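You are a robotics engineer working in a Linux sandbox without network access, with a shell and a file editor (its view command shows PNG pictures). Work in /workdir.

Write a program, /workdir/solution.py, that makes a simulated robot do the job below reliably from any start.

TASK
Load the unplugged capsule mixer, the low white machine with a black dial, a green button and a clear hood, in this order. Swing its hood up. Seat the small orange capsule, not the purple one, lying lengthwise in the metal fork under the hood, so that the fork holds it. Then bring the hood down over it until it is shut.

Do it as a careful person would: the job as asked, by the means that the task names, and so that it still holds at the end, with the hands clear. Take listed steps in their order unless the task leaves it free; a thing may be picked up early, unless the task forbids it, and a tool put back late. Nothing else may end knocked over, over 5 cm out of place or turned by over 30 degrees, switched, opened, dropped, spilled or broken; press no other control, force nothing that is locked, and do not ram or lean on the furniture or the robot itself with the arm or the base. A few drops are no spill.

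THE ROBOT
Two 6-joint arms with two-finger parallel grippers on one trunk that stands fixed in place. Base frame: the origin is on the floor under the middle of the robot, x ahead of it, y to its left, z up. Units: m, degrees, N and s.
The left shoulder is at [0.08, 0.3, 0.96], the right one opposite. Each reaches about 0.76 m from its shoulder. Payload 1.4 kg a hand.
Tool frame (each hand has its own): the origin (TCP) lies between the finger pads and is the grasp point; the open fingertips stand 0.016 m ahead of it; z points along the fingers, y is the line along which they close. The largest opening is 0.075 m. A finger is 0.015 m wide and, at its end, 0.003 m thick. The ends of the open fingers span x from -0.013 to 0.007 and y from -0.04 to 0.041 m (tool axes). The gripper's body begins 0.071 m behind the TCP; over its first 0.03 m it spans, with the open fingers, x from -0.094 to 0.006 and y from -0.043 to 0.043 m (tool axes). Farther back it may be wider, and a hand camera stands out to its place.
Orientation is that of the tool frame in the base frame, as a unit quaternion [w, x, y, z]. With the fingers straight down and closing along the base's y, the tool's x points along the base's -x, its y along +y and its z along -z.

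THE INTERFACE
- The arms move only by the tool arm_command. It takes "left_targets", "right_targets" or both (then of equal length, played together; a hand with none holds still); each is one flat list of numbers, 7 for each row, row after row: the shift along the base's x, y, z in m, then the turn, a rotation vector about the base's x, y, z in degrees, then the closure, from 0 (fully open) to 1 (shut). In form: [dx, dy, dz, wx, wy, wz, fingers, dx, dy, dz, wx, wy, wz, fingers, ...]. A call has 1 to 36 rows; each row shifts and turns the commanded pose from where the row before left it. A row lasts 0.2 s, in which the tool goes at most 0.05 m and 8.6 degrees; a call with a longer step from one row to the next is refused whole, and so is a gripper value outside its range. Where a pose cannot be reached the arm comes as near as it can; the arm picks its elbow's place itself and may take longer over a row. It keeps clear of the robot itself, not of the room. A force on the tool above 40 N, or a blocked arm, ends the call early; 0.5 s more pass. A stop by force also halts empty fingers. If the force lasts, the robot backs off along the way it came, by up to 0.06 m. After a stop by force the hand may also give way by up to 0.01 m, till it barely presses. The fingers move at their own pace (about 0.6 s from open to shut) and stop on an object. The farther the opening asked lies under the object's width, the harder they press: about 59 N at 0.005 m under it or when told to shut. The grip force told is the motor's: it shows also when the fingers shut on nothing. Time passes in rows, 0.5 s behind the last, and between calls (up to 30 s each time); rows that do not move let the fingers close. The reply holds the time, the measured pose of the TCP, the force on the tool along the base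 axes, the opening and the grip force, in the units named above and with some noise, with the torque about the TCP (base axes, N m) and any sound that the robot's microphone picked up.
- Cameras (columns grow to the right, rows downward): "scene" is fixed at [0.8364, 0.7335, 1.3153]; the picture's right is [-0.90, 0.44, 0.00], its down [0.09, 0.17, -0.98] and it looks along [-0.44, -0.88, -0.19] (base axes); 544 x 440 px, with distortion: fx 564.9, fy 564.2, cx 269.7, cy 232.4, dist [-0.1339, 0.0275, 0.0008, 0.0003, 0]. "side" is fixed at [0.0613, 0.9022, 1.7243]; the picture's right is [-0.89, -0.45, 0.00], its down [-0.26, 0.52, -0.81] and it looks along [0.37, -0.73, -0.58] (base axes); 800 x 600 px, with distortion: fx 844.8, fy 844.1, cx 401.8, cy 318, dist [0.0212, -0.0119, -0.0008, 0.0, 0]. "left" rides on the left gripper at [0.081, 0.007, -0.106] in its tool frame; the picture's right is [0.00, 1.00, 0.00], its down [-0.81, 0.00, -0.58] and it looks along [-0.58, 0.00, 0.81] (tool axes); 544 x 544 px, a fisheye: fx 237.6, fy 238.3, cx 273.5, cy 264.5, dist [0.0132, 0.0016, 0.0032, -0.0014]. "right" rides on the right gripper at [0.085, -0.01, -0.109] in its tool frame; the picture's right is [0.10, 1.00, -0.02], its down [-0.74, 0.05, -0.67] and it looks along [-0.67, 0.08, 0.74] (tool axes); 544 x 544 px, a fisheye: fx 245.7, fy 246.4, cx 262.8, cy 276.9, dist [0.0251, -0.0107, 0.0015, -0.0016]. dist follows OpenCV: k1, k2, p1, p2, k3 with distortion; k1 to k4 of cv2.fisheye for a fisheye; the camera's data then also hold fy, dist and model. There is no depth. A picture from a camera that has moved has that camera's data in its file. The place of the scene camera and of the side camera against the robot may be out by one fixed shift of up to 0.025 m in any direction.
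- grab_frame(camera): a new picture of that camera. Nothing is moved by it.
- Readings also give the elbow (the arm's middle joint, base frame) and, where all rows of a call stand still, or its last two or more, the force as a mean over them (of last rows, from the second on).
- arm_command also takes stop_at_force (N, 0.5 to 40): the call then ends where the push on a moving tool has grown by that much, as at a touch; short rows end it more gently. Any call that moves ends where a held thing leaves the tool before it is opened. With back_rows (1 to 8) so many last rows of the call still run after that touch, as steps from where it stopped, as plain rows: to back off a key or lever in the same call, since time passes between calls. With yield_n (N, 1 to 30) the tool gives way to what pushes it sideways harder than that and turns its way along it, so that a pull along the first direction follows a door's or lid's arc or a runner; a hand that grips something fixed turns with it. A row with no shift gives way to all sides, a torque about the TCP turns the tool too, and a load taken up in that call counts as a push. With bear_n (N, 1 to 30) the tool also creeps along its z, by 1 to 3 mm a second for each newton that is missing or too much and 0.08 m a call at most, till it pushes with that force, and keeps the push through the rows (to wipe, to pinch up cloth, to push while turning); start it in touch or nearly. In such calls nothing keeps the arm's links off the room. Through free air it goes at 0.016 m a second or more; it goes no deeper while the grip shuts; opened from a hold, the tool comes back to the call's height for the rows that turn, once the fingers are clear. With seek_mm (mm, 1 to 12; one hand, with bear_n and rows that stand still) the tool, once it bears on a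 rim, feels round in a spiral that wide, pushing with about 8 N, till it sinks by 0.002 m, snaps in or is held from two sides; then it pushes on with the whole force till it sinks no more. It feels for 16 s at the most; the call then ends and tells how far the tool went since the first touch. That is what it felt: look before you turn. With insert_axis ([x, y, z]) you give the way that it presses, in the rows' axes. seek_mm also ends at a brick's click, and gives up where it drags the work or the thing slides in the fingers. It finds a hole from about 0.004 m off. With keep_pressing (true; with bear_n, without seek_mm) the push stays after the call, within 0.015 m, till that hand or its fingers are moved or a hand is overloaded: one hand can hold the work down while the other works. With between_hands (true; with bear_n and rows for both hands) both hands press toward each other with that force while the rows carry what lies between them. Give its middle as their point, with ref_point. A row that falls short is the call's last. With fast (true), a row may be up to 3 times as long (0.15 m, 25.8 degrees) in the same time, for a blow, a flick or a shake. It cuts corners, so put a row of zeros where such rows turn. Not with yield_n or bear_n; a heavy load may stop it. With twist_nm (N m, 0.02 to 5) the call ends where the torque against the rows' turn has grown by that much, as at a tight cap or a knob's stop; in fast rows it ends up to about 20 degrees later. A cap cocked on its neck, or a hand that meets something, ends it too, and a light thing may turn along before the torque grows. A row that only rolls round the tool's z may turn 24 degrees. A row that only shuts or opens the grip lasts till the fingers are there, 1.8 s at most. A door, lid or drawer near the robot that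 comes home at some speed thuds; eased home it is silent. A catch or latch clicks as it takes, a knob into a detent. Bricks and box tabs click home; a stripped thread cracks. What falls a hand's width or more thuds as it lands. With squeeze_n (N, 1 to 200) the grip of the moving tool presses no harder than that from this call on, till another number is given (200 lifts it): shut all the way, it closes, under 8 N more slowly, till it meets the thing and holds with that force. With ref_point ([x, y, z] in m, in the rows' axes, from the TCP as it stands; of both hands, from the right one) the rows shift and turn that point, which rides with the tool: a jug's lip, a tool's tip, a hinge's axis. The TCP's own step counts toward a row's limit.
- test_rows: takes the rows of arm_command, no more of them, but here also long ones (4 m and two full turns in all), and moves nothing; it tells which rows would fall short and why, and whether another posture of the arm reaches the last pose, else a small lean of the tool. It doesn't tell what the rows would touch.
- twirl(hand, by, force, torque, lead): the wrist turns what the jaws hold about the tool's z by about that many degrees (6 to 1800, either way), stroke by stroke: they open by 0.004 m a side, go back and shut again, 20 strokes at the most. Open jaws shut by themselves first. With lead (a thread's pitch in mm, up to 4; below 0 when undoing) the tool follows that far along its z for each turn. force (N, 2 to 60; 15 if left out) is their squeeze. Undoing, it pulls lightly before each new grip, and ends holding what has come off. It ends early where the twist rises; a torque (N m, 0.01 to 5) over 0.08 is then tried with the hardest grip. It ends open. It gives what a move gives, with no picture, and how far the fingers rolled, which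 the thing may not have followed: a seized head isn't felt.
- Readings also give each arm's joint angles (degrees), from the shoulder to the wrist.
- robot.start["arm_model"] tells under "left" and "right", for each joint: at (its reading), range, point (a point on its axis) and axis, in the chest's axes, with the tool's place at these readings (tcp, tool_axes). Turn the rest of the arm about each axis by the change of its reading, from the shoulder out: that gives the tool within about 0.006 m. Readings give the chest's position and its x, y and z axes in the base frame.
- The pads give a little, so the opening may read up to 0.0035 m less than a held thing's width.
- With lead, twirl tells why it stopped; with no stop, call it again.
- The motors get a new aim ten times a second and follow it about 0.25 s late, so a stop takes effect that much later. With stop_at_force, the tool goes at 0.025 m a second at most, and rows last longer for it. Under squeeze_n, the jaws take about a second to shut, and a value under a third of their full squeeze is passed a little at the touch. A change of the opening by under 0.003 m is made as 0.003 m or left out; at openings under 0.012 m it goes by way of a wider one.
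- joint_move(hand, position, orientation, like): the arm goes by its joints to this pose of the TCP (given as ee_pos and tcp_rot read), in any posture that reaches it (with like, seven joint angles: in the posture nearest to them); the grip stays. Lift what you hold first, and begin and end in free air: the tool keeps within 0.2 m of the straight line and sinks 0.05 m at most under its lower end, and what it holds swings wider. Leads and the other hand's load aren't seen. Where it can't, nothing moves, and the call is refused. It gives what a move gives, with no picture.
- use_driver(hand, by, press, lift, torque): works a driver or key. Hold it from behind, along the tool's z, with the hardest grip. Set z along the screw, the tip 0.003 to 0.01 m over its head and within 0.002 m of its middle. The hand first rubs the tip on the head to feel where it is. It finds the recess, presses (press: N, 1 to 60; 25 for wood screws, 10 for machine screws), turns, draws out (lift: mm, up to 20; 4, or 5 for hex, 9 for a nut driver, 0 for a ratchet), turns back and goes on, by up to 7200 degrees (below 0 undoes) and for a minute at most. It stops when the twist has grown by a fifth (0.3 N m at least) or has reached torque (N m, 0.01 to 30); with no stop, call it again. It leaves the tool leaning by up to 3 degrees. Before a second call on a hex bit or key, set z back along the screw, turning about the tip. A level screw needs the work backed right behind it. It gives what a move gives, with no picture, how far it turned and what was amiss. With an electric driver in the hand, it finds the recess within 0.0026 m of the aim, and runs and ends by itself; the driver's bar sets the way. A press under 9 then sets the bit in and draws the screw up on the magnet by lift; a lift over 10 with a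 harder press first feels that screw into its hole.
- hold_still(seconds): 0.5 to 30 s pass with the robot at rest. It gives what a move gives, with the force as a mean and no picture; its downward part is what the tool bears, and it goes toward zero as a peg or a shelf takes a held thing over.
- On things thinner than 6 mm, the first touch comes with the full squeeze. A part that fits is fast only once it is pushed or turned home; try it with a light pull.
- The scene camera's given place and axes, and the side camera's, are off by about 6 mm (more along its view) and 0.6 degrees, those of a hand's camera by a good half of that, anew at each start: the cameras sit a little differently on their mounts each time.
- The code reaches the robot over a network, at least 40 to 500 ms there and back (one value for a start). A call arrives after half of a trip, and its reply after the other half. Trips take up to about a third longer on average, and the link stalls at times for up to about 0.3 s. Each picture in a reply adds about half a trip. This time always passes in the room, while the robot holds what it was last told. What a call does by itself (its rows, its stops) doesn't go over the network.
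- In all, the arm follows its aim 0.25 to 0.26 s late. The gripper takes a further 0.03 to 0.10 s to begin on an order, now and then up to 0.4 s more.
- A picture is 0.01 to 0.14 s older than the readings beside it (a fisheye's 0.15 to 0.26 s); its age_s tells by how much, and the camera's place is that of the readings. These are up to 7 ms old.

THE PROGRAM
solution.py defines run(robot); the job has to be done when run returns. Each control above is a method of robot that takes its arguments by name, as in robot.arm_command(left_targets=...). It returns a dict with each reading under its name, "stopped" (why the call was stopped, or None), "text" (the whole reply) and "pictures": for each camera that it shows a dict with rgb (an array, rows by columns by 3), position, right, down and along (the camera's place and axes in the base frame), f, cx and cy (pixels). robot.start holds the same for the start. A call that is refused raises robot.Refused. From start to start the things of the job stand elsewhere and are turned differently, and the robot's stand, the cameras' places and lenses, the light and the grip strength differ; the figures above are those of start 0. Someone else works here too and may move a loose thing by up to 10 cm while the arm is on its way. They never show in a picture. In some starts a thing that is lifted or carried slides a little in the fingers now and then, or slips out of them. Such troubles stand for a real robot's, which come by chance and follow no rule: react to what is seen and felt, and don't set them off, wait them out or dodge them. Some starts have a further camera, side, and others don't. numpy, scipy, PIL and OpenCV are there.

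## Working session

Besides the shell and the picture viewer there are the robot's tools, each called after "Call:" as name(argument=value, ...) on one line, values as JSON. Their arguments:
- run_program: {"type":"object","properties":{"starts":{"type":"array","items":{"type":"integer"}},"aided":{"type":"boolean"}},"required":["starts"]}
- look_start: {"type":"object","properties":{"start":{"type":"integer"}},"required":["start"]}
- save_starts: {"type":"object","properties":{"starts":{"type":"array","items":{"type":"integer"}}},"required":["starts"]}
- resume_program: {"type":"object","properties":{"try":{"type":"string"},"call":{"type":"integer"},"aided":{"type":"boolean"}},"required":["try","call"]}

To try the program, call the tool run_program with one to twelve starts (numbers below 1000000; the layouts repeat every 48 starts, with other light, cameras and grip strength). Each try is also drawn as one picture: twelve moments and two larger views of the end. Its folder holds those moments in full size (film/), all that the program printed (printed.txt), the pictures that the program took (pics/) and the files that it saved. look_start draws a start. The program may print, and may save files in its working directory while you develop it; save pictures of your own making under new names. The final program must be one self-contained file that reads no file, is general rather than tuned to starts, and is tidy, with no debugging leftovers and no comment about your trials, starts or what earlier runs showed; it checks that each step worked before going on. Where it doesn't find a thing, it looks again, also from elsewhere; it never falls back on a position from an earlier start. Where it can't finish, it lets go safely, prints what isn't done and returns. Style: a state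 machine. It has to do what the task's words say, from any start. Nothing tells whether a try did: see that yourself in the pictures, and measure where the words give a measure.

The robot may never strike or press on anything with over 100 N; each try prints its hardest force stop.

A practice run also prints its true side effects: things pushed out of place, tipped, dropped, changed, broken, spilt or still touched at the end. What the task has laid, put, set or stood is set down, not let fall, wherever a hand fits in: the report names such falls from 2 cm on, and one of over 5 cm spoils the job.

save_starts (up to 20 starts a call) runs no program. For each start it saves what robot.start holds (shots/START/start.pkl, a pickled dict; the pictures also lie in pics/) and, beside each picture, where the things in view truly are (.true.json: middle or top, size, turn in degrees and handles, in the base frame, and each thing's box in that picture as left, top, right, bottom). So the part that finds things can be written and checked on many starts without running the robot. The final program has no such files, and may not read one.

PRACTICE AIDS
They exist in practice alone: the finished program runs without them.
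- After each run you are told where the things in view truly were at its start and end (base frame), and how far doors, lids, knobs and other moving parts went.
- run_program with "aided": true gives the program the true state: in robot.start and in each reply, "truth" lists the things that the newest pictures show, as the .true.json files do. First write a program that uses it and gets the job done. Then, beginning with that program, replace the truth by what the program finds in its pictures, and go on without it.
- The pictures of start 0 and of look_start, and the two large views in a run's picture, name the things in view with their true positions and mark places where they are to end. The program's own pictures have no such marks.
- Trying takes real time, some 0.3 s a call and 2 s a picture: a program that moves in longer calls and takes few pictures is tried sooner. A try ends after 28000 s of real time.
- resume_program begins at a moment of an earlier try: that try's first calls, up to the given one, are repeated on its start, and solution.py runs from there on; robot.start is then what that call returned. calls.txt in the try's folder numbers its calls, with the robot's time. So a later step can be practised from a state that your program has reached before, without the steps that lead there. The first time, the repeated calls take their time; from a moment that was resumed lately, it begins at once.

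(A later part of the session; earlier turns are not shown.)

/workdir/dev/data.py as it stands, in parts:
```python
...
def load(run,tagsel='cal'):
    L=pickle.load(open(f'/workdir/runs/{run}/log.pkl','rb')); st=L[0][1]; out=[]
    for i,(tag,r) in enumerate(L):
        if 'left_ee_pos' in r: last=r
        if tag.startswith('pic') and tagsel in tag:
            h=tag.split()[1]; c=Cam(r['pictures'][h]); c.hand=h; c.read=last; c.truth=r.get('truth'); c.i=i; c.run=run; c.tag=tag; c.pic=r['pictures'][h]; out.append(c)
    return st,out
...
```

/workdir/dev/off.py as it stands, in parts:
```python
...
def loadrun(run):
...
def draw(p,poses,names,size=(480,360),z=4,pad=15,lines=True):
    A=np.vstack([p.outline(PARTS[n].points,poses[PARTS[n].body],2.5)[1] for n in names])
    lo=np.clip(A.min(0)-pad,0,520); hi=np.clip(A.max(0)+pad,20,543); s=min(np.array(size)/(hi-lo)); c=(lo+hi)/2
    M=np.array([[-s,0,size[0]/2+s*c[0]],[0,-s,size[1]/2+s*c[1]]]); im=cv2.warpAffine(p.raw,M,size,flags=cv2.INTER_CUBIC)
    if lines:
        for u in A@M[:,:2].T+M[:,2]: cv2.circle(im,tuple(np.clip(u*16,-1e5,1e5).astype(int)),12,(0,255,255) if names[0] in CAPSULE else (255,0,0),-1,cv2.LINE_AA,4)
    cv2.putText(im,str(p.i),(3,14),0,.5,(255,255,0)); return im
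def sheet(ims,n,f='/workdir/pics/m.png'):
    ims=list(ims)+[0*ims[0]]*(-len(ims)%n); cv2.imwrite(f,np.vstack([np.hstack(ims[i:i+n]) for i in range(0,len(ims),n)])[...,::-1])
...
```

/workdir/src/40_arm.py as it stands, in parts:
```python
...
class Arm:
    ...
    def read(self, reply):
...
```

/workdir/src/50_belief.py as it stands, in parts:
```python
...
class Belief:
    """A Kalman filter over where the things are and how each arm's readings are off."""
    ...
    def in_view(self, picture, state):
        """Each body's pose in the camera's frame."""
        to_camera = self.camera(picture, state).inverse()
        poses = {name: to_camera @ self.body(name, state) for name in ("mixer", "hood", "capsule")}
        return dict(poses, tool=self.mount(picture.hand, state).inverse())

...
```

```bash
cd /workdir && cat src/80_job.py; cat dev/wrap.py dev/off.py tools/mk.sh
```

```text
# ---------------------------------------------------------------- the job

class Job:
    """The state machine. Each state is a method that returns the next one."""
    MOST_STATES = 70
    # Fingertip places (mm, mixer frame), azimuths and tilts from which the whole mixer shows.
    FRONT_VIEWS = (((-140, 0, 195), 0, 56), ((-170, 20, 215), -8, 50), ((-170, -30, 180), 10, 60))

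    def __init__(self, robot):
        self.robot = robot
        arms = {name: Arm(robot, name) for name in HANDS}
        self.belief = Belief(arms)
        self.sight = Sight(self.belief)
        self.hands = [Hand(arms[name], self.belief) for name in HANDS]
        self.worker, self.helper = self.hands
        self.clutter = np.zeros((0, 2))
        self.grasp = None
        self.raised = self.seated = self.shut = False

    def run(self):
        state = self.survey
        for _ in range(self.MOST_STATES):
            try:
                state = state()
            except (Trouble, self.robot.Refused) as trouble:
                print(f"{state.__name__}: {trouble}")
                state = None
            if state is None:
                break

    # ------------------------------------------------------------ poses at the mixer

    def before_mixer(self, tip, azimuth, tilt, roll=0.0):
        return self.belief.mixer @ putting(FINGERTIP, np.multiply(tip, MM), tool_axes(azimuth, tilt, roll=roll))

    def on_tab(self, angle, rise, back=0.0):
        """The tool on the tab at this hood angle; its tilt rises by so much for each degree."""
        place = hood_pose(np.radians(angle))(TAB_HOLD)
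        return self.belief.mixer @ putting(TAB_PINCH + [0, 0, back], place, tool_axes(0, min(62 + rise * angle, 96)))

    def over_fork(self, height, tilt, back=0.0):
        """The tool with the held capsule's middle at this height over its seat."""
        held = self.worker.pose.inverse()(self.belief.capsule.p)
        place = [-back, 0, FORK_FLOOR + CAPSULE_RADIUS + height]
        return self.belief.mixer @ putting(held, place, tool_axes(0, tilt))

    def widest_swing(self):
        """The hood angle up to which the worker can follow the tab."""
        for angle in range(90, 66, -2):
            if self.worker.reaches(self.on_tab(angle, 0.42), spare=8 * MM):
                return angle
        raise Trouble("the mixer is too far away")

    # ------------------------------------------------------------ states

    def survey(self):
        """Raises both hands and looks round for the mixer."""
        for hand in self.hands:
            if hand.pose.p[2] < hand.arm.base[2]:
                hand.glide(hand.pose.shifted([-0.02, 0, 0.08]), pace=20 * MM)
            hand.park()
        for inward, tilt in ((15, 40), (-10, 40), (35, 50), (-40, 40), (0, 55), (10, 28)):
            for hand in self.hands:
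                hand.travel(hand.perch(-np.sign(hand.arm.base[1]) * inward, tilt))
                if self.sight.find_mixer(hand.picture()):
                    self.worker, self.helper = sorted(self.hands, key=lambda h: h.distance(self.belief.mixer.p))
                    return self.inspect
                hand.park()
        raise Trouble("the mixer is not to be seen")

    def inspect(self):
        """Looks at the mixer from the front and chooses the step that is due."""
        self.helper.park()
        self.belief.loosen(Belief.MIXER, [1.5 * MM, 1.5 * MM, 0, 0.005])
        for view in self.FRONT_VIEWS:
            self.worker.travel(self.before_mixer(*view))
            self.worker.arm.grip(FULL_OPENING)
            if self.sight.find_mixer(self.worker.picture()):
                break
        else:
            return self.survey
        angle = self.belief.hood_angle
        if self.seated:
            self.shut = angle < 1.1
            return None if self.shut else self.lower_hood
        if angle < 4:
            return self.unlatch_hood
        self.raised = angle > self.widest_swing() - 8
        return self.locate_capsule if self.raised else self.raise_hood

    def unlatch_hood(self):
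        """Spreads the fingers between the housing and the tab, so that the catch gives and the mixer stays put."""
        hand = self.worker
        roll = -90 if wrap(hand.bearing(self.belief.mixer.p) - np.degrees(self.belief.state[3])) > 0 else 90
        hand.arm.grip(12 * MM, squeeze_n=200)
        hand.travel(self.before_mixer((-120, 0, 119), 0, 85, roll))
        self.sight.track_mixer(hand.picture())
        hand.settle(self.before_mixer((-96, 0, 119), 0, 85, roll), across=4 * MM, height=4 * MM)
        self.sight.track_mixer(hand.picture())
        hand.settle(self.before_mixer((-67, 0, 119), 0, 85, roll), across=6 * MM, height=8 * MM)
        for opening in (30, 36, 42, 50, 60):
            hand.arm.grip(opening * MM)
        hand.arm.grip(12 * MM)
        hand.glide(self.before_mixer((-130, 0, 125), 0, 85, roll), pace=12 * MM)
        self.belief.forget(Belief.HOOD_ANGLE, 0.1, np.radians(10))
        return self.inspect

    def raise_hood(self):
        self.swing_hood(self.widest_swing(), 10)
        return self.inspect

    def lower_hood(self):
        self.swing_hood(-8, 30)
        return self.inspect

    def swing_hood(self, goal, hardest):
        """Takes the tab by its ends and leads it round the hinge, till the goal, a click or the hardest push (N)."""
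        hand, belief = self.worker, self.belief
        widest = max(goal, belief.hood_angle)
        rise = next((r for r in (0.2, 0.28, 0.35) if hand.reaches(self.on_tab(widest, r), spare=20 * MM)), 0.42)
        hand.travel(self.on_tab(belief.hood_angle, rise, back=0.035))
        self.sight.track_mixer(hand.picture())
        hand.settle(self.on_tab(belief.hood_angle, rise), across=2.5 * MM)
        if not 50 * MM < hand.arm.grip(0, squeeze_n=25) < 66 * MM:
            raise Trouble("the fingers missed the tab")

        def felt_angle():
            held, shut = belief.mixer.inverse()(hand.pose(TAB_PINCH)) - HINGE, TAB_HOLD - HINGE
            return np.degrees(np.arctan2(held[2], -held[0]) - np.arctan2(shut[2], -shut[0]))

        angle, push = felt_angle(), 2.0
        sense = np.sign(goal - angle)
        for _ in range(30):
            aim = angle + np.clip(goal - angle, -12, 12)
            if sense < 0:
                aim = max(aim, min(angle - 3, 3))
            lever = hood_pose(np.radians((angle + aim) / 2))(TAB_HOLD) - HINGE
            along = sense * belief.mixer.R @ unit(np.cross([0, 1, 0], lever))
            hand.glide(self.on_tab(aim, rise), pace=7 * MM, push=push * along)
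            angle = felt_angle()
            push = max(0.0, push + np.clip(0.7 * sense * (aim - angle), -2, 2))
            if sense * (goal - angle) < 1.5 or push > hardest or (sense < 0 and hand.arm.clicked):
                break
        angle = max(angle, 0)
        hand.glide(self.on_tab(angle, rise), push=0 * UP)
        hand.arm.grip(FULL_OPENING)
        belief.forget(Belief.HOOD_ANGLE, 0.1, np.radians(angle))
        hand.glide(self.on_tab(angle, rise, back=0.04), pace=10 * MM)

    def locate_capsule(self):
        """Looks for the capsule from above, with one hand after the other."""
        marks = [(-0.05, -0.3), (-0.08, -0.08), (-0.05, -0.55), (-0.05, 0.25)]
        for tilt, (x, y), hand in itertools.product((40, 25), marks, (self.helper, self.worker)):
            place = self.belief.mixer([x, y, 0])
            if hand.distance(place) < 0.75 and self.look_over(hand, place, tilt):
                return self.choose_grasp
        raise Trouble("the orange capsule is not to be seen")

    def look_over(self, hand, place, tilt=40):
        self.other(hand).park()
        hand.travel(hand.perch(hand.bearing(place), tilt))
        hand.arm.grip(FULL_OPENING)
        picture = hand.picture()
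        if not self.sight.track_mixer(picture):
            self.sight.search_mixer(picture, self.belief.state[4], anywhere=False)
        if not self.sight.find_capsule(picture):
            return False
        self.clutter = self.sight.clutter(picture)
        return True

    def other(self, hand):
        return self.helper if hand is self.worker else self.worker

    def choose_grasp(self):
        """The fork takes a capsule that the worker holds by its ends; any other grasp only moves it."""
        capsule = self.belief.capsule
        self.grasp = (best_grasp([self.worker], capsule, Grasp.ENDS, self.clutter, 3.5)
                      or best_grasp(self.hands, capsule, Grasp.ENDS + Grasp.SIDES, self.clutter))
        if not self.grasp:
            raise Trouble("no grasp")
        return self.pick_capsule

    def pick_capsule(self):
        """Comes down on the capsule, looking at every stage because it may have been moved."""
        belief, grasp = self.belief, self.grasp
        hand, planned = grasp.hand, belief.capsule
        self.other(hand).park()
        hand.arm.grip(grasp.opening)
        hand.travel(grasp.pose(planned, 0.09) if hand.reaches(grasp.pose(planned, 0.09)) else grasp.pose(planned, 0.05))
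        for lift in (0.045, 0.016, -MM, None):
            picture = hand.picture()
            self.sight.track_mixer(picture)
            if not (self.sight.track_capsule(picture) or self.sight.find_capsule(picture)):
                hand.glide(grasp.pose(planned, 0.05))
                return self.locate_capsule
            shift, angle = grasp.pose(planned).gap(grasp.pose(belief.capsule))
            if shift > 0.02 or angle > 20:
                hand.glide(grasp.pose(planned, 0.05))
                return self.choose_grasp
            planned = belief.capsule
            if lift is None:
                break
            if lift > 0:
                hand.settle(grasp.pose(planned, lift), across=0.1 * lift)
            else:
                hand.glide(grasp.pose(planned, lift), pace=4 * MM, push=0 * UP)
        if abs(hand.arm.grip(0, squeeze_n=15) - grasp.width) > 5 * MM:
            raise Trouble("the fingers missed the capsule")
        belief.take_capsule(hand.name)
        hand.glide(grasp.pose(planned, 0.035))
        self.check_hold(hand.picture())
        return self.seat_capsule if hand is self.worker and grasp.by_ends else self.relay_capsule

    def check_hold(self, picture):
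        self.belief.loosen(Belief.CAPSULE, [1.5 * MM, 0, 1.5 * MM, 0.02, 0.02, 0.1])
        self.sight.track_capsule(picture)
        if abs(self.grasp.hand.arm.opening - self.grasp.width) > 5 * MM:
            raise Trouble("the capsule has slipped")

    def relay_capsule(self):
        """Lays the capsule where the worker can take it by its ends."""
        hand, belief = self.grasp.hand, self.belief
        pose = relay_pose(self.grasp, self.worker, belief, self.clutter)
        hand.travel(pose.shifted(0.035 * UP))
        self.check_hold(hand.picture())
        pose = pose.shifted(UP * (belief.mixer.p[2] + CAPSULE_RADIUS - (pose @ hand.pose.inverse())(belief.capsule.p)[2]))
        hand.glide(pose.shifted(-2 * MM * UP), pace=5 * MM, push=0 * UP)
        laid = belief.capsule
        hand.arm.grip(self.grasp.width + 8 * MM)
        hand.arm.grip(self.grasp.opening)
        belief.lay_capsule(laid.p, heading(laid.R[:, 0]), 0, 3 * MM)
        hand.glide(pose.shifted(0.04 * UP))
        picture = hand.picture()
        if self.sight.track_capsule(picture) or self.sight.find_capsule(picture):
            return self.choose_grasp
        return self.locate_capsule

    def seat_capsule(self):
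        """Brings the capsule over the fork, lowers it in and lets go."""
        hand, belief = self.worker, self.belief
        tilt = next((t for t in range(42, 70, 2) if hand.reaches(self.over_fork(0.025, t), spare=15 * MM)), 70)
        hand.travel(self.over_fork(0.05, tilt, back=0.06))
        for height, back in ((0.03, 0.015), (0.016, 0), (0.014, 0)):
            picture = hand.picture()
            self.sight.track_mixer(picture)
            self.check_hold(picture)
            hand.settle(self.over_fork(height, tilt, back), across=MM + back)
        hand.glide(self.over_fork(2 * MM, tilt), pace=3 * MM, push=0 * UP)
        self.check_hold(hand.picture())
        hand.arm.grip(CAPSULE_LENGTH + 6 * MM)
        belief.lay_capsule(belief.mixer.p, heading(belief.capsule.R[:, 0]), FORK_FLOOR, 3 * MM)
        hand.picture()
        hand.glide(self.before_mixer((-10, 0, 140), 0, tilt))
        hand.picture()
        hand.glide(self.before_mixer((-40, 0, 190), 0, tilt))
        hand.picture()
        hand.arm.grip(0.012)
        hand.settle(self.before_mixer((0, 0, 135), 0, tilt))
        for f in (2, 8, 15, 25):
            hand.glide(self.before_mixer((0, 0, 121), 0, tilt), push=-f * UP)
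        hand.picture()
        hand.glide(self.before_mixer((0, 0, 121), 0, tilt), push=0 * UP)
        hand.glide(self.before_mixer((-10, 0, 145), 0, tilt))
        hand.picture()
        self.seated = True
        return self.inspect


def run(robot):
    Job(robot).run()

# ======== development wrapper
import pickle, traceback
np.set_printoptions(precision=4,suppress=True,linewidth=200)
LOG=[]; OUT=[]
def say(*a): OUT.append(' '.join(map(str,a)))
def tget(T,name): return [t for t in (T or []) if t['name']==name]
def mm(v): return (np.array(v)*1000).round(1)
class Rec:
    def __init__(s,r): s.r=r; s.start=r.start; s.Refused=r.Refused; LOG.append(['start',r.start]); s.truth=r.start.get('truth'); s.B=None; s.t=0
    def arm_command(s,**k):
        r=s.r.arm_command(**k); LOG.append(['go',r,k]); s.truth=r.get('truth'); s.t=r['t']
        x=[l for l in r['text'].split('\n') if not l.startswith(('left_','right_','t:','chest')) and 'joints allow' not in l]
        if x: say('   !!',x)
        return r
    def grab_frame(s,camera):
        s.snap(); r=s.r.grab_frame(camera=camera); LOG.append(['pic '+camera,r]); s.truth=r.get('truth'); return r
    def snap(s):
        e=[e for e in LOG if e[0].startswith(('pic left','pic right'))]
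        if e and len(e[-1])==2 and s.B is not None: e[-1].append((s.B.state.copy(),s.B.covariance.copy()))
    def __getattr__(s,n): return getattr(s.r,n)
    def tr(s):
        for t in tget(s.truth,'mixer fork inside'): s.M=Pose(np.array(t['top'])-[0,0,.107],turn(UP*np.radians(t['yaw']+90))); s.yaw=t['yaw']+90
        if 'M' not in s.__dict__: return ''
        return ' '.join([f"hood {t['now']}" for t in tget(s.truth,'mixer hood')]+[f"cap {mm(s.M.inverse()(t['centre'])).round()} {wrap(t['yaw']-s.yaw)} {t['tilt']}" for t in tget(s.truth,'cement capsule') if t['centre'] not in s.purple])
_binit=Belief.__init__
def _bi(s,arms): _binit(s,arms); arms['left'].robot.B=s
Belief.__init__=_bi
_follow=Arm.follow
def _fo(s,path,push=None,**k):
    r=_follow(s,path,push,**k); B=s.robot.B; t=B.tool(s.hand); e=t(FINGERTIP)-B.tool(s.hand,path[-1])(FINGERTIP)
    say(' ',len(LOG)-1,'%.0fs'%s.robot.t,s.hand[0],len(path),'tip',mm(B.mixer.inverse()(t(FINGERTIP))),'err',mm(e),'F',s.force,'' if push is None else 'push %s'%np.round(push,1),s.robot.tr()); return r
Arm.follow=_fo
_grip=Arm.grip
def _gr(s,o,**k):
    r=_grip(s,o,**k); say(' ',len(LOG)-1,s.hand[0],'grip',mm(o),'->',mm(r),LOG[-1][1][s.hand+'_gripper_force'],s.robot.tr()); return r
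Arm.grip=_gr
def _logged(cls,name):
    f=getattr(cls,name)
    def g(s,*a,**k):
        r=f(s,*a,**k); B=s.belief
        say('   ',len(LOG)-1,name,bool(r),*((mm(B.capsule.p),'%.0f'%heading(B.capsule.R[:,0]),B.holder and 'held %s %s'%(mm(B.state[5:8]),np.degrees(B.state[8:11]).round()) or '','rel',mm(B.mixer.inverse()(B.capsule.p)),B.arms['left'].robot.tr()) if 'caps' in name else (mm(B.mixer.p),'%.1f hood %.1f'%(np.degrees(B.state[3]),B.hood_angle)))); return r
    setattr(cls,name,g)
for _n in('track_mixer','find_mixer','search_mixer','track_capsule','find_capsule'): _logged(Sight,_n)
def _state(name):
    f=getattr(Job,name)
    def g(s):
        say('==',name,(s.grasp.hand.name,'skew',s.grasp.skew,'tilt',s.grasp.tilt,'az %.0f'%wrap(s.grasp.azimuth)) if name=='pick_capsule' else '')
        try: return f(s)
        except Exception as e: say('== TROUBLE',repr(e)); raise
    g.__name__=name; setattr(Job,name,g)
for _n in 'survey inspect unlatch_hood raise_hood lower_hood locate_capsule choose_grasp pick_capsule relay_capsule seat_capsule recover check_seat drag_capsule withdraw nudge_capsule'.split():
    if hasattr(Job,_n): _state(_n)
_main=run
def run(robot):
    r=Rec(robot); m=tget(r.truth,'capsule mixer'); r.purple=[t['centre'] for t in tget(r.truth,'cement capsule') if m and t['yaw']==m[0]['yaw']]
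    try: _main(r)
    except Exception: say(traceback.format_exc()); print('EXCEPTION',traceback.format_exc()[-300:])
    finally:
        r.snap(); open('out.txt','w').write('\n'.join(OUT)+'\n'); pickle.dump(LOG,open('log.pkl','wb'))
# offline helpers on top of the real sources
import glob,pickle,sys,time
for _f in sorted(glob.glob('/workdir/src/*.py')): exec(compile(open(_f).read(),_f,'exec'))
np.set_printoptions(precision=4,suppress=True,linewidth=200)
class Fake:
    def __init__(s,st): s.start=st
def loadrun(run):
    L=pickle.load(open(f'/workdir/runs/{run}/log.pkl','rb')); st=L[0][1]
    arms={h:Arm(Fake(st),h) for h in HANDS}; P=[]
    for i,e in enumerate(L):
        tag,r=e[:2]
        if 'left_ee_pos' in r:
            for a in arms.values(): a.read(r)
        if tag.startswith(('pic left','pic right')):
            a=arms[tag.split()[1]]; a.robot.grab_frame=lambda camera: r; p=a.picture(); p.raw=r['pictures'][a.hand]['rgb']; p.truth=r.get('truth'); p.tag=tag; p.i=i; p.extra=e[2] if len(e)>2 else None; P.append(p)
    return st,arms,P
def draw(p,poses,names,size=(480,360),z=4,pad=15,lines=True):
    A=np.vstack([p.outline(PARTS[n].points,poses[PARTS[n].body],2.5)[1] for n in names])
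    lo=np.clip(A.min(0)-pad,0,520); hi=np.clip(A.max(0)+pad,20,543); s=min(np.array(size)/(hi-lo)); c=(lo+hi)/2
    M=np.array([[-s,0,size[0]/2+s*c[0]],[0,-s,size[1]/2+s*c[1]]]); im=cv2.warpAffine(p.raw,M,size,flags=cv2.INTER_CUBIC)
    if lines:
        for u in A@M[:,:2].T+M[:,2]: cv2.circle(im,tuple(np.clip(u*16,-1e5,1e5).astype(int)),12,(0,255,255) if names[0] in CAPSULE else (255,0,0),-1,cv2.LINE_AA,4)
    cv2.putText(im,str(p.i),(3,14),0,.5,(255,255,0)); return im
def sheet(ims,n,f='/workdir/pics/m.png'):
    ims=list(ims)+[0*ims[0]]*(-len(ims)%n); cv2.imwrite(f,np.vstack([np.hstack(ims[i:i+n]) for i in range(0,len(ims),n)])[...,::-1])
def tget(T,name): return [t for t in T if t['name']==name]
#!/bin/bash
cd /workdir; cat src/*.py $1 dev/wrap.py > solution.py; python3 -c "import solution"
```

```bash
cd /workdir && awk '/== locate_capsule/{f=1} f' runs/010_start0/out.txt | cut -c1-220 | head -120; cat tools/mr.py
```

```text
== locate_capsule 
  42 89s l 10 tip [-250.6  175.1  235.1] err [-1.4  0.3  2.5] F [-0.5  0.6 -2.5]  hood 87.8 cap [ -86. -407.    7.] 82.0 0
  43 91s r 4 tip [-291.7 -342.7  229.6] err [ 0.3  1.4 -3. ] F [-0.7 -1.6 -0.8]  hood 87.8 cap [ -86. -407.    7.] 82.0 0
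  43 r grip 75.0 -> 75.0 0.1 hood 87.8 cap [ -86. -407.    7.] 82.0 0
    44 track_mixer False [649.1 141.4 861. ] 3.7 hood 86.9
    44 search_mixer False [649.1 141.4 861. ] 3.7 hood 86.9
    44 find_capsule True [ 575.9 -269.5  866.9] 86  rel [ -99.4 -405.4    7. ] hood 87.8 cap [ -86. -407.    7.] 82.0 0
== choose_grasp 
== pick_capsule ('right', 'skew', -90, 'tilt', 35, 'az -4')
  45 r grip 50.0 -> 50.1 0.1 hood 87.8 cap [ -86. -407.    7.] 82.0 0
  46 97s r 10 tip [-136.1 -405.8   88.5] err [-2.2 -0.5 -2.9] F [-3.9  0.2 -0.5]  hood 87.8 cap [ -86. -407.    7.] 82.0 0
    47 track_mixer True [652.  141.  860.5] 4.1 hood 87.0
    47 track_capsule True [ 576.4 -271.3  869.2] 84  rel [-104.  -405.5    7. ] hood 87.8 cap [ -86. -407.    7.] 82.0 0
  48 101s r 8 tip [-121.4 -405.3   47.8] err [-0.9  0.2  1.5] F [-4.  -0.3  0.6]  hood 87.8 cap [-146. -430.    7.] 85.0 0
    49 track_mixer True [652.  140.7 862.1] 4.0 hood 87.1
    49 track_capsule False [ 576.7 -271.5  869.1] 84  rel [-103.7 -406.     7. ] hood 87.8 cap [-146. -430.    7.] 85.0 0
    49 find_capsule True [ 518.5 -297.6  868.8] 87  rel [-163.5 -428.1    7. ] hood 87.8 cap [-146. -430.    7.] 85.0 0
  50 104s r 1 tip [-122.1 -403.7   49.1] err [ 0.2  2.2 -2.7] F [ 4.2 -0.9 -2. ]  hood 87.8 cap [-146. -430.    7.] 85.0 0
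== choose_grasp 
== pick_capsule ('right', 'skew', -90, 'tilt', 35, 'az -3')
  50 r grip 50.0 -> 50.1 0.1 hood 87.8 cap [-146. -430.    7.] 85.0 0
  51 106s r 4 tip [-195.6 -426.9   95.4] err [ 2.3 -0.7  4.1] F [5.7 1.1 1.2]  hood 87.8 cap [-146. -430.    7.] 85.0 0
    52 track_mixer True [651.8 140.4 861.6] 4.0 hood 87.2
    52 track_capsule True [ 518.7 -297.2  868.8] 86  rel [-163.1 -427.2    7. ] hood 87.8 cap [-146. -430.    7.] 85.0 0
  53 110s r 9 tip [-178.7 -428.    47.8] err [ 1.  -1.7  1.5] F [0.6 0.4 1.5]  hood 87.8 cap [-146. -430.    7.] 85.0 0
    54 track_mixer True [651.9 140.3 861.7] 4.0 hood 87.4
    54 track_capsule True [ 518.4 -296.9  869. ] 86  rel [-163.7 -426.7    7. ] hood 87.8 cap [-146. -430.    7.] 85.0 0
  55 113s r 6 tip [-168.5 -428.3   18.4] err [ 0.2 -1.7  1. ] F [-1.5  1.3  0.9]  hood 87.8 cap [-146. -430.    7.] 85.0 0
  56 115s r 1 tip [-168.9 -426.    16.5] err [-0.3  0.5 -0.9] F [-0.2 -0.7  2. ]  hood 87.8 cap [-146. -430.    7.] 85.0 0
    57 track_mixer True [652.  140.3 861.9] 4.1 hood 87.4
    57 track_capsule True [ 518.2 -296.5  869. ] 86  rel [-164.6 -426.3    7. ] hood 87.8 cap [-146. -430.    7.] 85.0 0
  58 118s r 5 tip [-163.2 -427.3    0.2] err [-0.4 -0.9 -0.2] F [-2.7 -0.4  1.7] push [0. 0. 0.] hood 87.8 cap [-146. -430.    7.] 85.0 0
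    59 track_mixer True [652.  140.7 862. ] 4.1 hood 87.6
    59 track_capsule True [ 518.2 -296.4  869. ] 86  rel [-164.9 -426.4    7. ] hood 87.8 cap [-146. -430.    7.] 85.0 0
  60 r grip 0 -> 32.5 14.5 hood 87.8 cap [-146. -430.    7.] 85.0 0
  61 124s r 5 tip [-178.8 -426.    33.4] err [-1.4 -0.4 -3. ] F [-1.2  0.3 -3.8]  hood 87.8 cap [-161. -429.   40.] 85.0 0
    62 track_capsule True [ 501.3 -296.3  902.5] 86 held [ 1.6 -0.1 10.3] [  90.   -0. -141.] rel [-181.8 -425.1   40.6] hood 87.8 cap [-161. -429.   40.] 85.0 0
== relay_capsule 
  63 128s r 11 tip [ -87.7 -178.    34.9] err [-1.1  2.2 -0. ] F [-2.4 -1.3 -0.4]  hood 87.8 cap [ -76. -180.   39.] 86.0 0
    64 track_capsule True [573.3 -42.1 904.1] 87 held [ 2.  -0.2  9.7] [  90.    1. -139.] rel [ -91.7 -176.8   42.1] hood 87.8 cap [ -76. -180.   39.] 86.0 0
  65 132s r 8 tip [ -85.5 -177.7    2.9] err [1.  2.8 5.3] F [5.4 2.7 0.9] push [0. 0. 0.] hood 87.8 cap [ -74. -180.    7.] 85.0 0
  66 r grip 41.0 -> 40.6 0.1 hood 87.8 cap [ -74. -180.    7.] 85.0 0
  67 r grip 50.0 -> 49.6 0.1 hood 87.8 cap [ -74. -180.    7.] 85.0 0
  68 138s r 5 tip [ -88.  -180.3   39.6] err [-1.3 -0.  -0.1] F [-7.1 -3.1 -1.3]  hood 87.8 cap [ -74. -180.    7.] 85.0 0
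    69 track_capsule True [576.1 -42.3 868.9] 87  rel [ -88.1 -176.9    7. ] hood 87.8 cap [ -74. -180.    7.] 85.0 0
== choose_grasp 
== pick_capsule ('left', 'skew', -90, 'tilt', 35, 'az -3')
  70 143s r 18 tip [-293.5 -421.4  237. ] err [-0.5 -0.9  5.4] F [2.8 0.  2.4]  hood 87.8 cap [ -74. -180.    7.] 85.0 0
  71 l grip 50.0 -> 51.0 0.0 hood 87.8 cap [ -74. -180.    7.] 85.0 0
  72 152s l 22 tip [-113.5 -154.8   92.5] err [1.6 0.4 1.1] F [0.1 0.  2.6]  hood 87.8 cap [ -74. -180.    7.] 85.0 0
    73 track_mixer False [651.3 140.5 861.9] 4.1 hood 87.6
    73 track_capsule False [576.1 -42.3 868.9] 87  rel [ -88.1 -176.9    7. ] hood 87.8 cap [ -74. -180.    7.] 85.0 0
    73 find_capsule True [602.8 -50.2 868.9] 88  rel [ -62.  -186.7    7. ] hood 87.8 cap [ -74. -180.    7.] 85.0 0
  74 155s l 6 tip [-101.8 -164.2   52.6] err [0.7 0.7 1.2] F [-3.5  2.   0.9]  hood 87.8 cap [ -74. -180.    7.] 85.0 0
== choose_grasp 
== pick_capsule ('left', 'skew', -90, 'tilt', 44, 'az -2')
  74 l grip 50.0 -> 51.0 0.0 hood 87.8 cap [ -74. -180.    7.] 85.0 0
  75 157s l 2 tip [ -90.3 -166.    84.1] err [-1.8 -0.8 -7.6] F [ 6.8 -5.7  2. ]  hood 87.8 cap [ -74. -180.    7.] 85.0 0
    76 track_mixer True [651.4 139.6 862.4] 4.1 hood 87.7
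    76 track_capsule True [590.  -46.9 869.4] 88  rel [ -75.1 -181.3    6.8] hood 87.8 cap [ -74. -180.    7.] 85.0 0
  77 160s l 6 tip [ -86.5 -170.3   49.5] err [0.5 0.5 3.1] F [-4.3  3.4  0.7]  hood 87.8 cap [ -74. -180.    7.] 85.0 0
  78 162s l 1 tip [ -87.3 -171.9   45. ] err [-0.1 -1.2 -1.4] F [ 0.9 -1.3  0.9]  hood 87.8 cap [ -74. -180.    7.] 85.0 0
    79 track_mixer True [652.3 139.3 862.8] 4.0 hood 87.7
    79 track_capsule True [590.2 -46.6 869.6] 88  rel [ -75.  -181.1    6.8] hood 87.8 cap [ -74. -180.    7.] 85.0 0
  80 165s l 6 tip [ -77.5 -178.7   19.4] err [ 0.4 -1.2  1.9] F [ 5.  -4.7  1.9]  hood 87.8 cap [ -74. -180.    7.] 85.0 0
    81 track_mixer True [652.5 139.1 862.9] 4.0 hood 87.6
    81 track_capsule True [590.3 -46.8 869.8] 89  rel [ -75.  -181.2    6.9] hood 87.8 cap [ -74. -180.    7.] 85.0 0
  82 169s l 5 tip [ -73.3 -181.9    1.9] err [-0.9 -0.3  1.3] F [-11.   10.1  -2.1] push [0. 0. 0.] hood 87.8 cap [ -74. -180.    7.] 85.0 0
    83 track_mixer True [652.5 139.1 862.9] 4.0 hood 87.6
    83 track_capsule True [590.1 -46.8 869.9] 88  rel [ -75.2 -181.1    7.1] hood 87.8 cap [ -74. -180.    7.] 85.0 0
  84 l grip 0 -> 32.5 15.0 hood 87.8 cap [ -74. -181.    7.] 85.0 0
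  85 175s l 5 tip [ -83.1 -173.7   34.6] err [ 1.  -0.7 -2.2] F [ 4.7 -4.7  0.6]  hood 87.8 cap [ -83. -173.   39.] 84.0 1
    86 track_capsule True [578.3 -39.7 902.5] 87 held [ 1.8  0.2 11.7] [  91.   -0. -133.] rel [ -86.5 -173.2   39.7] hood 87.8 cap [ -83. -173.   39.] 84.0 1
== seat_capsule 
  87 180s l 16 tip [-55.8   2.  158.6] err [ 0.4  2.2 -0.1] F [ 4.5 -3.1  2.6]  hood 87.8 cap [-59.  -2. 164.] 90.0 2
    88 track_mixer True [651.9 139.4 862.7] 4.1 hood 87.5
    88 track_capsule True [ 590.2  134.3 1028. ] 93 held [3.3 0.2 9.5] [  91.   -1. -132.] rel [-61.9  -0.7 165.2] hood 87.8 cap [-59.  -2. 164.] 90.0 2
  89 184s l 9 tip [-11.1   0.7 138.2] err [-2.5  0.7 -0.1] F [-9.7  4.6 -4.9]  hood 87.8 cap [-18.   3. 143.] 91.0 1
    90 track_mixer True [652.9 138.9 863.3] 3.9 hood 87.2
    90 track_capsule True [ 631.2  140.6 1007.1] 93 held [4.  0.2 8.4] [  91.   -1. -129.] rel [-21.5   3.2 143.9] hood 87.8 cap [-18.   3. 143.] 91.0 1
  91 188s l 5 tip [  8.3  -0.6 123.9] err [ 0.6 -0.3 -0.2] F [-7.6  2.2 -2.9]  hood 87.8 cap [  1.   1. 127.] 91.0 2
    92 track_mixer True [653.1 138.7 863.3] 3.9 hood 87.2
    92 track_capsule True [654.3 139.7 990.9] 93 held [3.6 0.2 8.9] [  91.   -1. -126.] rel [  1.3   0.9 127.6] hood 87.8 cap [  1.   1. 127.] 91.0 2
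  93 190s l 1 tip [  7.4  -2.3 121.5] err [ 0.6 -2.1 -0.6] F [ 6.  -2.3  1.4]  hood 87.8 cap [  3.   1. 126.] 90.0 2
  94 192s l 1 tip [  6.6   0.5 119.8] err [-0.4  0.7 -2.3] F [ 1.  -0.8 -0.2]  hood 87.8 cap [  1.   1. 124.] 91.0 2
  95 194s l 4 tip [  8.4  -1.6 116.6] err [ 1.5 -1.3  6.5] F [ 7.3 -2.1  3.6] push [0. 0. 0.] hood 87.8 cap [  5.   1. 122.] 90.0 3
    96 track_capsule True [654.9 137.4 985.8] 93 held [3.9 0.2 8.6] [  91.   -1. -122.] rel [  1.7  -1.4 122.5] hood 87.8 cap [  5.   1. 122.] 90.0 3
  97 l grip 39.0 -> 38.6 0.1 hood 87.8 cap [  1.  -0. 118.] 87.0 36
  99 199s l 4 tip [ -9.3   0.4 135.7] err [ 0.7  0.5 -4.3] F [-0.4  1.5 -2.3]  hood 87.8 cap [  1.  -0. 118.] 87.0 36
  101 202s l 8 tip [-38.6  -0.6 187.2] err [ 1.4 -0.5 -2.8] F [ 0.3  0.3 -1.8]  hood 87.8 cap [  1.  -0. 118.] 87.0 36
  103 l grip 12.0 -> 11.5 0.0 hood 87.8 cap [  1.  -0. 118.] 87.0 36
  104 210s l 12 tip [ -0.9   0.2 141.9] err [-0.9  0.2  6.9] F [-4.3  1.2 -0.6]  hood 87.8 cap [  1.  -0. 118.] 87.0 36
  105 212s l 2 tip [ -1.2  -0.8 136.9] err [-1.1 -0.9  1.9] F [-6.3  2.8 -1.6]  hood 87.8 cap [  1.  -0. 118.] 87.0 36
  106 213s l 1 tip [  1.2  -0.2 135.3] err [ 1.2 -0.1  0.3] F [ 0.8 -0.8  2.1]  hood 87.8 cap [  1.  -0. 118.] 87.0 36
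  107 215s l 2 tip [ -3.2  -0.3 123.4] err [-3.2 -0.5  2.4] F [ 6.2 -2.4  6.7] push [-0. -0. -2.] hood 87.8 cap [  1.  -0. 118.] 88.0 33
  108 216s l 1 tip [ -7.9   1.3 114.7] err [-8.   0.8 -6.3] F [-1.3  0.   8.7] push [-0. -0. -8.] hood 87.8 cap [  1.  -0. 118.] 87.0 46
  109 218s l 2 tip [-11.4   2.  109.3] err [-11.5   1.2 -11.7] F [-0.4 -0.8 14. ] push [ -0.  -0. -15.] hood 87.9 cap [  2.  -1. 118.] 90.0 41
  110 220s l 2 tip [-13.6   1.8 102.4] err [-13.7   0.9 -18.6] F [ 0.3 -0.8 21.7] push [ -0.  -0. -25.] hood 87.9 cap [  2.  -1. 118.] 90.0 41
  112 224s l 3 tip [ -2.9   3.4 126.3] err [-3.1  3.2  5.3] F [-3.8  1.7 -1.7] push [0. 0. 0.] hood 87.9 cap [  2.  -0. 118.] 90.0 41
  113 225s l 3 tip [-11.5   0.8 141. ] err [-1.6  0.7 -4. ] F [3.3 0.1 0.6]  hood 87.9 cap [  2.  -0. 118.] 90.0 41
== inspect 
  115 229s l 7 tip [-141.3   -1.3  199.3] err [-1.2 -1.4  4.3] F [1.  0.1 1.1]  hood 87.9 cap [  2.  -0. 118.] 90.0 41
  116 l grip 75.0 -> 74.8 0.0 hood 87.9 cap [  2.  -0. 118.] 90.0 41
    117 find_mixer True [652.9 139.3 863.3] 3.8 hood 87.4
== lower_hood 
  118 235s l 11 tip [ 81.7   2.8 245.6] err [-0.5  2.7 -0.6] F [-5.9  3.  -1.7]  hood 87.9 cap [  2.  -0. 118.] 90.0 41
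    119 track_mixer True [652.5 140.4 863.2] 3.8 hood 87.4
  120 238s l 6 tip [118.    0.4 244.9] err [1.  0.5 0.8] F [-8.   1.6 -2.8]  hood 87.9 cap [  2.  -0. 118.] 90.0 41
  121 l grip 0 -> 59.9 22.5 hood 87.7 cap [  2.  -1. 118.] 90.0 41
  122 243s l 5 tip [ 88.1  -3.5 248.3] err [ 3.6 -3.3  1. ] F [ 7.9 -1.7 -0.3] push [-2.  -0.1  0.2] hood 78.5 cap [  2.  -1. 118.] 90.0 41
  123 245s l 5 tip [ 57.   -3.7 246.5] err [ 1.9 -3.6  1.9] F [ 9.  -1.3  2.3] push [-2.8 -0.2 -0.2] hood 67.3 cap [  2.  -1. 118.] 90.0 41
  124 248s l 5 tip [ 26.1  -3.9 238.5] err [ 0.7 -3.8  2.6] F [ 9.  -2.   3.7] push [-3.2 -0.2 -0.9] hood 55.7 cap [  2.  -1. 118.] 90.0 41
  125 250s l 5 tip [ -3.   -3.9 224. ] err [-0.4 -4.   2.6] F [ 6.1 -2.3  3.7] push [-3.2 -0.2 -1.6] hood 44.0 cap [  2.  -1. 118.] 90.0 41
  126 252s l 5 tip [-29.9  -3.9 204.1] err [-2.2 -4.1  2.8] F [ 2.9 -0.7  2.8] push [-3.  -0.2 -2.4] hood 32.2 cap [  2.  -1. 118.] 90.0 41
  127 254s l 5 tip [-53.2  -2.9 176.8] err [-4.7 -3.2  0.6] F [-0.9  1.   2.7] push [-2.5 -0.2 -3. ] hood 19.1 cap [  2.  -1. 118.] 90.0 41
  128 256s l 5 tip [-73.7  -2.6 138.6] err [-8.9 -3.2 -6.6] F [ 0.7 -0.3  3.8] push [-1.5 -0.1 -3. ] hood 3.4 cap [  2.  -1. 118.] 90.0 41
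  129 258s l 2 tip [-73.7  -0.9 135.4] err [-3.6 -1.1  6.4] F [-4.2  0.6  4.6] push [-0.4 -0.  -1.4] hood 2.6 cap [  2.  -1. 118.] 90.0 41
  130 260s l 2 tip [-74.   -1.3 133.6] err [-3.1 -1.5  7.4] F [-3.8  0.7  7.7] push [-0.7 -0.  -2.7] hood 2.3 cap [  2.  -1. 118.] 90.0 41
  131 262s l 2 tip [-74.2  -1.4 132.5] err [-2.9 -1.6  8.1] F [-3.  -0.2  9.4] push [-1.1 -0.1 -4.3] hood 2.2 cap [  2.  -1. 118.] 90.0 41
  132 263s l 2 tip [-74.8  -2.  131.1] err [-3.2 -2.2  7.7] F [-2.1 -0.8 11.3] push [-1.5 -0.1 -6. ] hood 2.0 cap [  2.  -1. 118.] 90.0 41
import sys,glob
from PIL import Image,ImageDraw
# usage: mr.py dir ncols size idx...   (idx into the sorted non-start pictures)
d=sys.argv[1]; n=int(sys.argv[2]); w=int(sys.argv[3]); fs=[f for f in sorted(glob.glob(d+'/pics/*.png')) if '/000_' not in f]
I=[int(a) for a in sys.argv[4:]] or range(len(fs))
M=Image.new('RGB',(n*w,w*((len(I)+n-1)//n)))
for k,i in enumerate(I):
    im=Image.open(fs[i]).convert('RGB')
    if im.width==im.height: im=im.rotate(180)
    im=im.resize((w,w*im.height//im.width),Image.LANCZOS); ImageDraw.Draw(im).text((2,2),f'{i} '+fs[i].split('/')[-1],fill='yellow'); M.paste(im,(k%n*w,k//n*w))
M.save('/workdir/pics/m.png'); print(len(fs))
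```

```bash
cd /workdir && cat > dev/v1.py <<'E'
exec(open('/workdir/dev/off.py').read())
run=sys.argv[1]; idx=[int(a) for a in sys.argv[2:]]
st,arms,P=loadrun(run); B=Belief(arms); ims=[]
for p in P:
    if p.i in idx:
        B.state,B.covariance=p.extra; poses=B.in_view(p,B.state)
        ims.append(draw(p,poses,('fork',),size=(600,400),pad=22,lines=False))
sheet(ims,3)
E
python3 dev/v1.py 010_start0 88 90 92 96 98 100 102 111 114
```

```text
(no output)
```

View /workdir/pics/m.png

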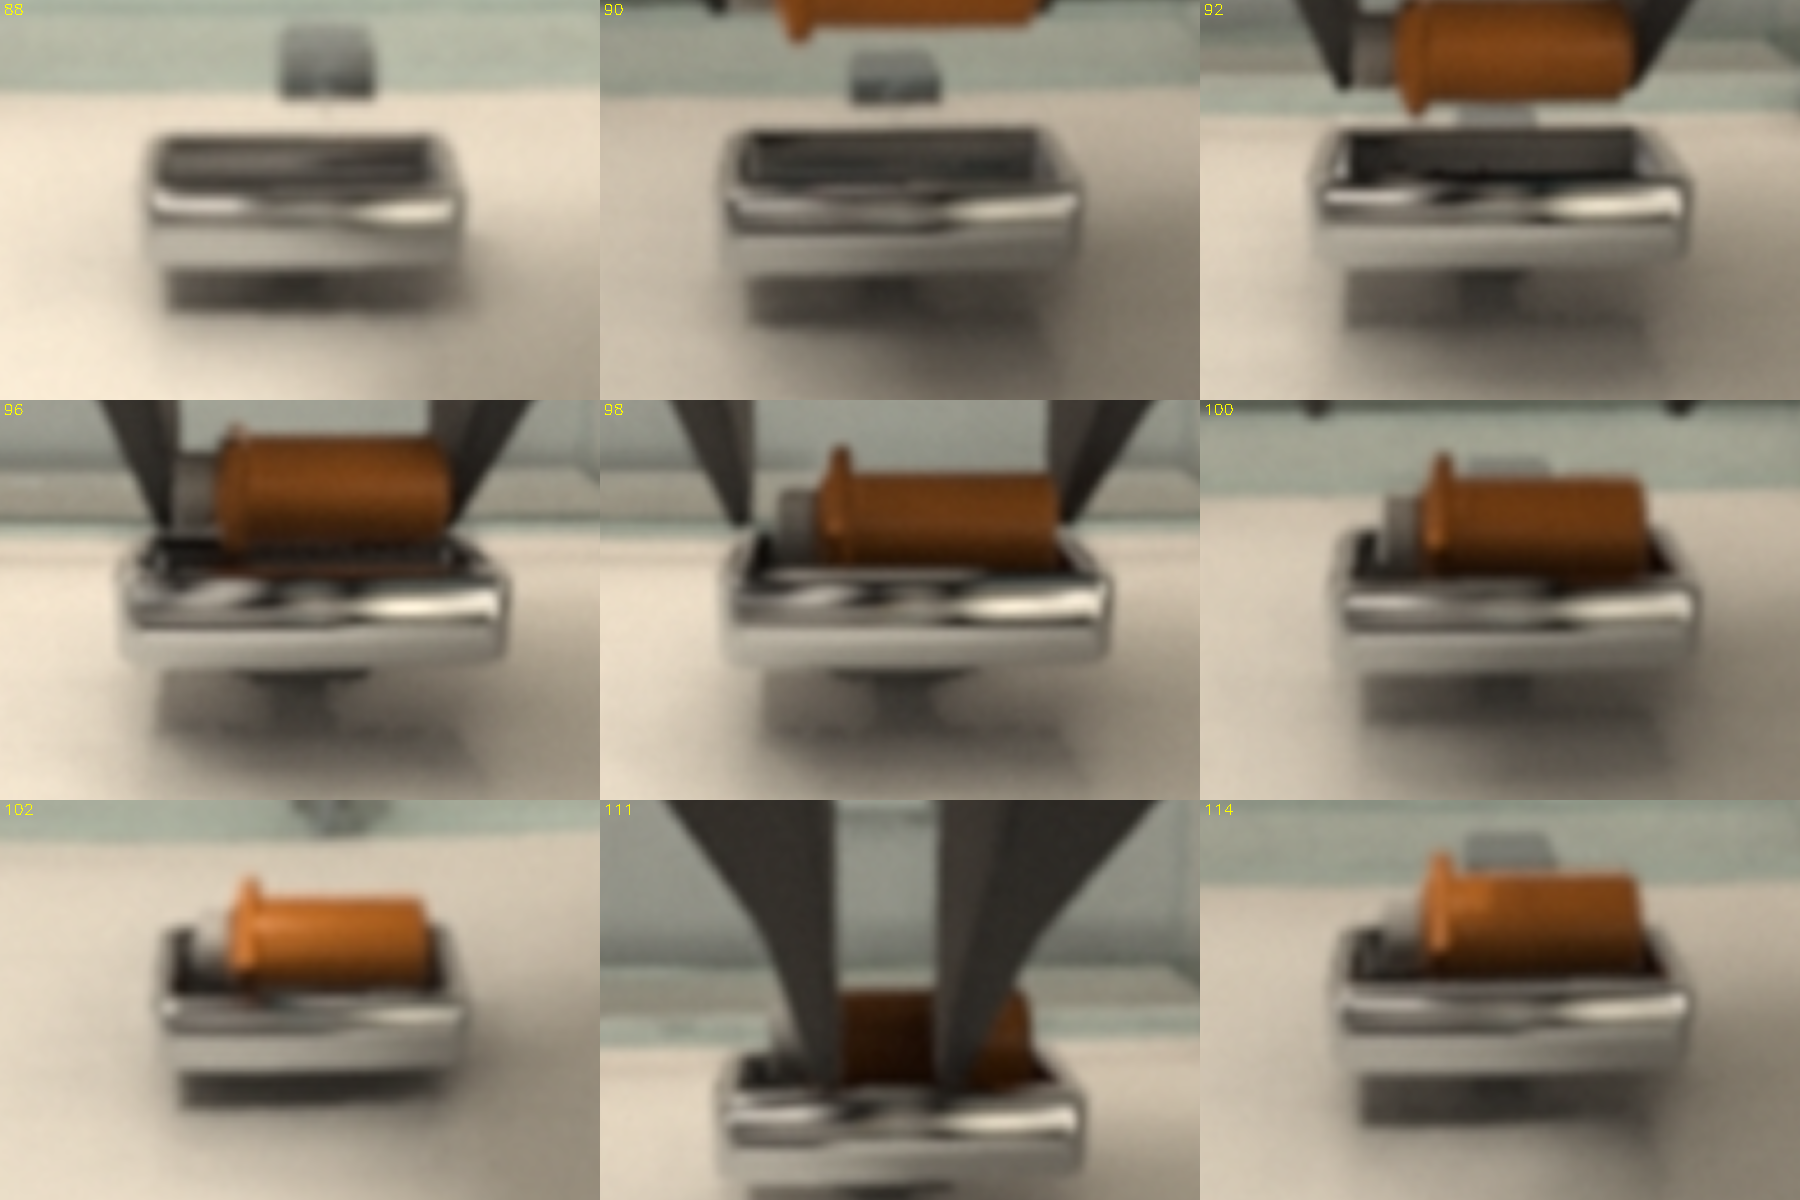

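```bash
cd /workdir && ls runs/010_start0 runs/010_start0/film; python3 - <<'E'
import pickle
L=pickle.load(open('runs/010_start0/log.pkl','rb'))
for t in L[102][1]['truth']:
    if 'mixer' in t['name'] or 'caps' in t['name']: print(t)
for i in range(94,113): print(i,[l for l in L[i][1]['text'].split('\n') if not l.startswith(('left_','right_','t:','chest'))])
E
```

```text
runs/010_start0:
calls.txt
film
film.png
log.pkl
out.txt
pics
printed.txt
solution.py

runs/010_start0/film:
00_0s.png
01_19s.png
02_37s.png
03_54s.png
04_74s.png
05_91s.png
06_118s.png
07_143s.png
08_169s.png
09_202s.png
10_243s.png
11_282s.png
{'name': 'mixer hood', 'centre': [0.745, 0.145, 1.036], 'handles': [[0.749, 0.145, 1.11]], 'moves': 'turns', 'axis': [-0.06, 1.0, 0.0], 'pivot': [0.714, 0.143, 0.962], 'now': 87.8, 'shut_open': [0.0, 100.0]}
{'name': 'cement capsule', 'centre': [0.642, 0.138, 0.981], 'size': [0.033, 0.014, 0.014], 'yaw': 90.0, 'tilt': 36, 'foot_top_z': [0.971, 0.991]}
{'name': 'mixer fork inside', 'top': [0.641, 0.138, 0.97], 'size': [0.039, 0.02], 'yaw': -87.0}
{'name': 'mixer fork', 'centre': [0.644, 0.139, 0.971], 'moves': 'slides', 'axis': [0.06, -1.0, 0.0], 'now': 0.0, 'shut_open': [-0.005, 0.005]}
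{'name': 'capsule mixer', 'centre': [0.64, 0.138, 0.913], 'size': [0.21, 0.202, 0.1], 'yaw': -87.0, 'tilt': 0, 'foot_top_z': [0.863, 0.963]}
{'name': 'mixer time dial', 'centre': [0.526, 0.184, 0.909], 'handles': [[0.524, 0.184, 0.909]], 'moves': 'turns', 'axis': [1.0, 0.06, 0.0], 'pivot': [0.536, 0.184, 0.909], 'now': 0.0, 'shut_open': [0.0, 140.0]}
{'name': 'mixer start button', 'centre': [0.54, 0.072, 0.909], 'handles': [[0.537, 0.072, 0.909]], 'moves': 'slides', 'axis': [1.0, 0.06, 0.0], 'now': -0.0, 'shut_open': [0.0, 0.003]}
{'name': 'capsule mixer cord', 'centre': [0.814, 0.171, 0.886], 'corners': [[0.932, 0.136, 0.896], [0.763, 0.211, 0.91], [0.746, 0.135, 0.884], [0.932, 0.136, 0.896]], 'top_z': 0.911}
{'name': 'cement capsule', 'centre': [0.698, -0.326, 0.87], 'size': [0.033, 0.014, 0.014], 'yaw': -87.0, 'tilt': 0, 'foot_top_z': [0.863, 0.877]}
{'name': 'capsule mixer plug', 'centre': [0.961, 0.137, 0.885], 'size': [0.036, 0.04, 0.043], 'yaw': -87.0, 'tilt': 1, 'foot_top_z': [0.863, 0.907]}
94 ["left joints allow a turn about the tool's z of: [130.0, -100.0]"]
95 ["left joints allow a turn about the tool's z of: [130.0, -100.0]"]
96 ['taken']
97 ["left joints allow a turn about the tool's z of: [130.0, -100.0]"]
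98 ['taken']
99 ["left joints allow a turn about the tool's z of: [130.0, -100.0]"]
100 ['taken']
101 ["left joints allow a turn about the tool's z of: [140.0, -100.0]"]
102 ['taken']
103 ["left joints allow a turn about the tool's z of: [140.0, -100.0]"]
104 ["left joints allow a turn about the tool's z of: [130.0, -100.0]"]
105 ["left joints allow a turn about the tool's z of: [130.0, -100.0]"]
106 ["left joints allow a turn about the tool's z of: [130.0, -100.0]"]
107 ["left joints allow a turn about the tool's z of: [140.0, -100.0]"]
108 ["left joints allow a turn about the tool's z of: [130.0, -100.0]"]
109 ["left joints allow a turn about the tool's z of: [140.0, -100.0]"]
110 ["left joints allow a turn about the tool's z of: [140.0, -100.0]"]
111 ['taken']
112 ["left joints allow a turn about the tool's z of: [130.0, -100.0]"]
```

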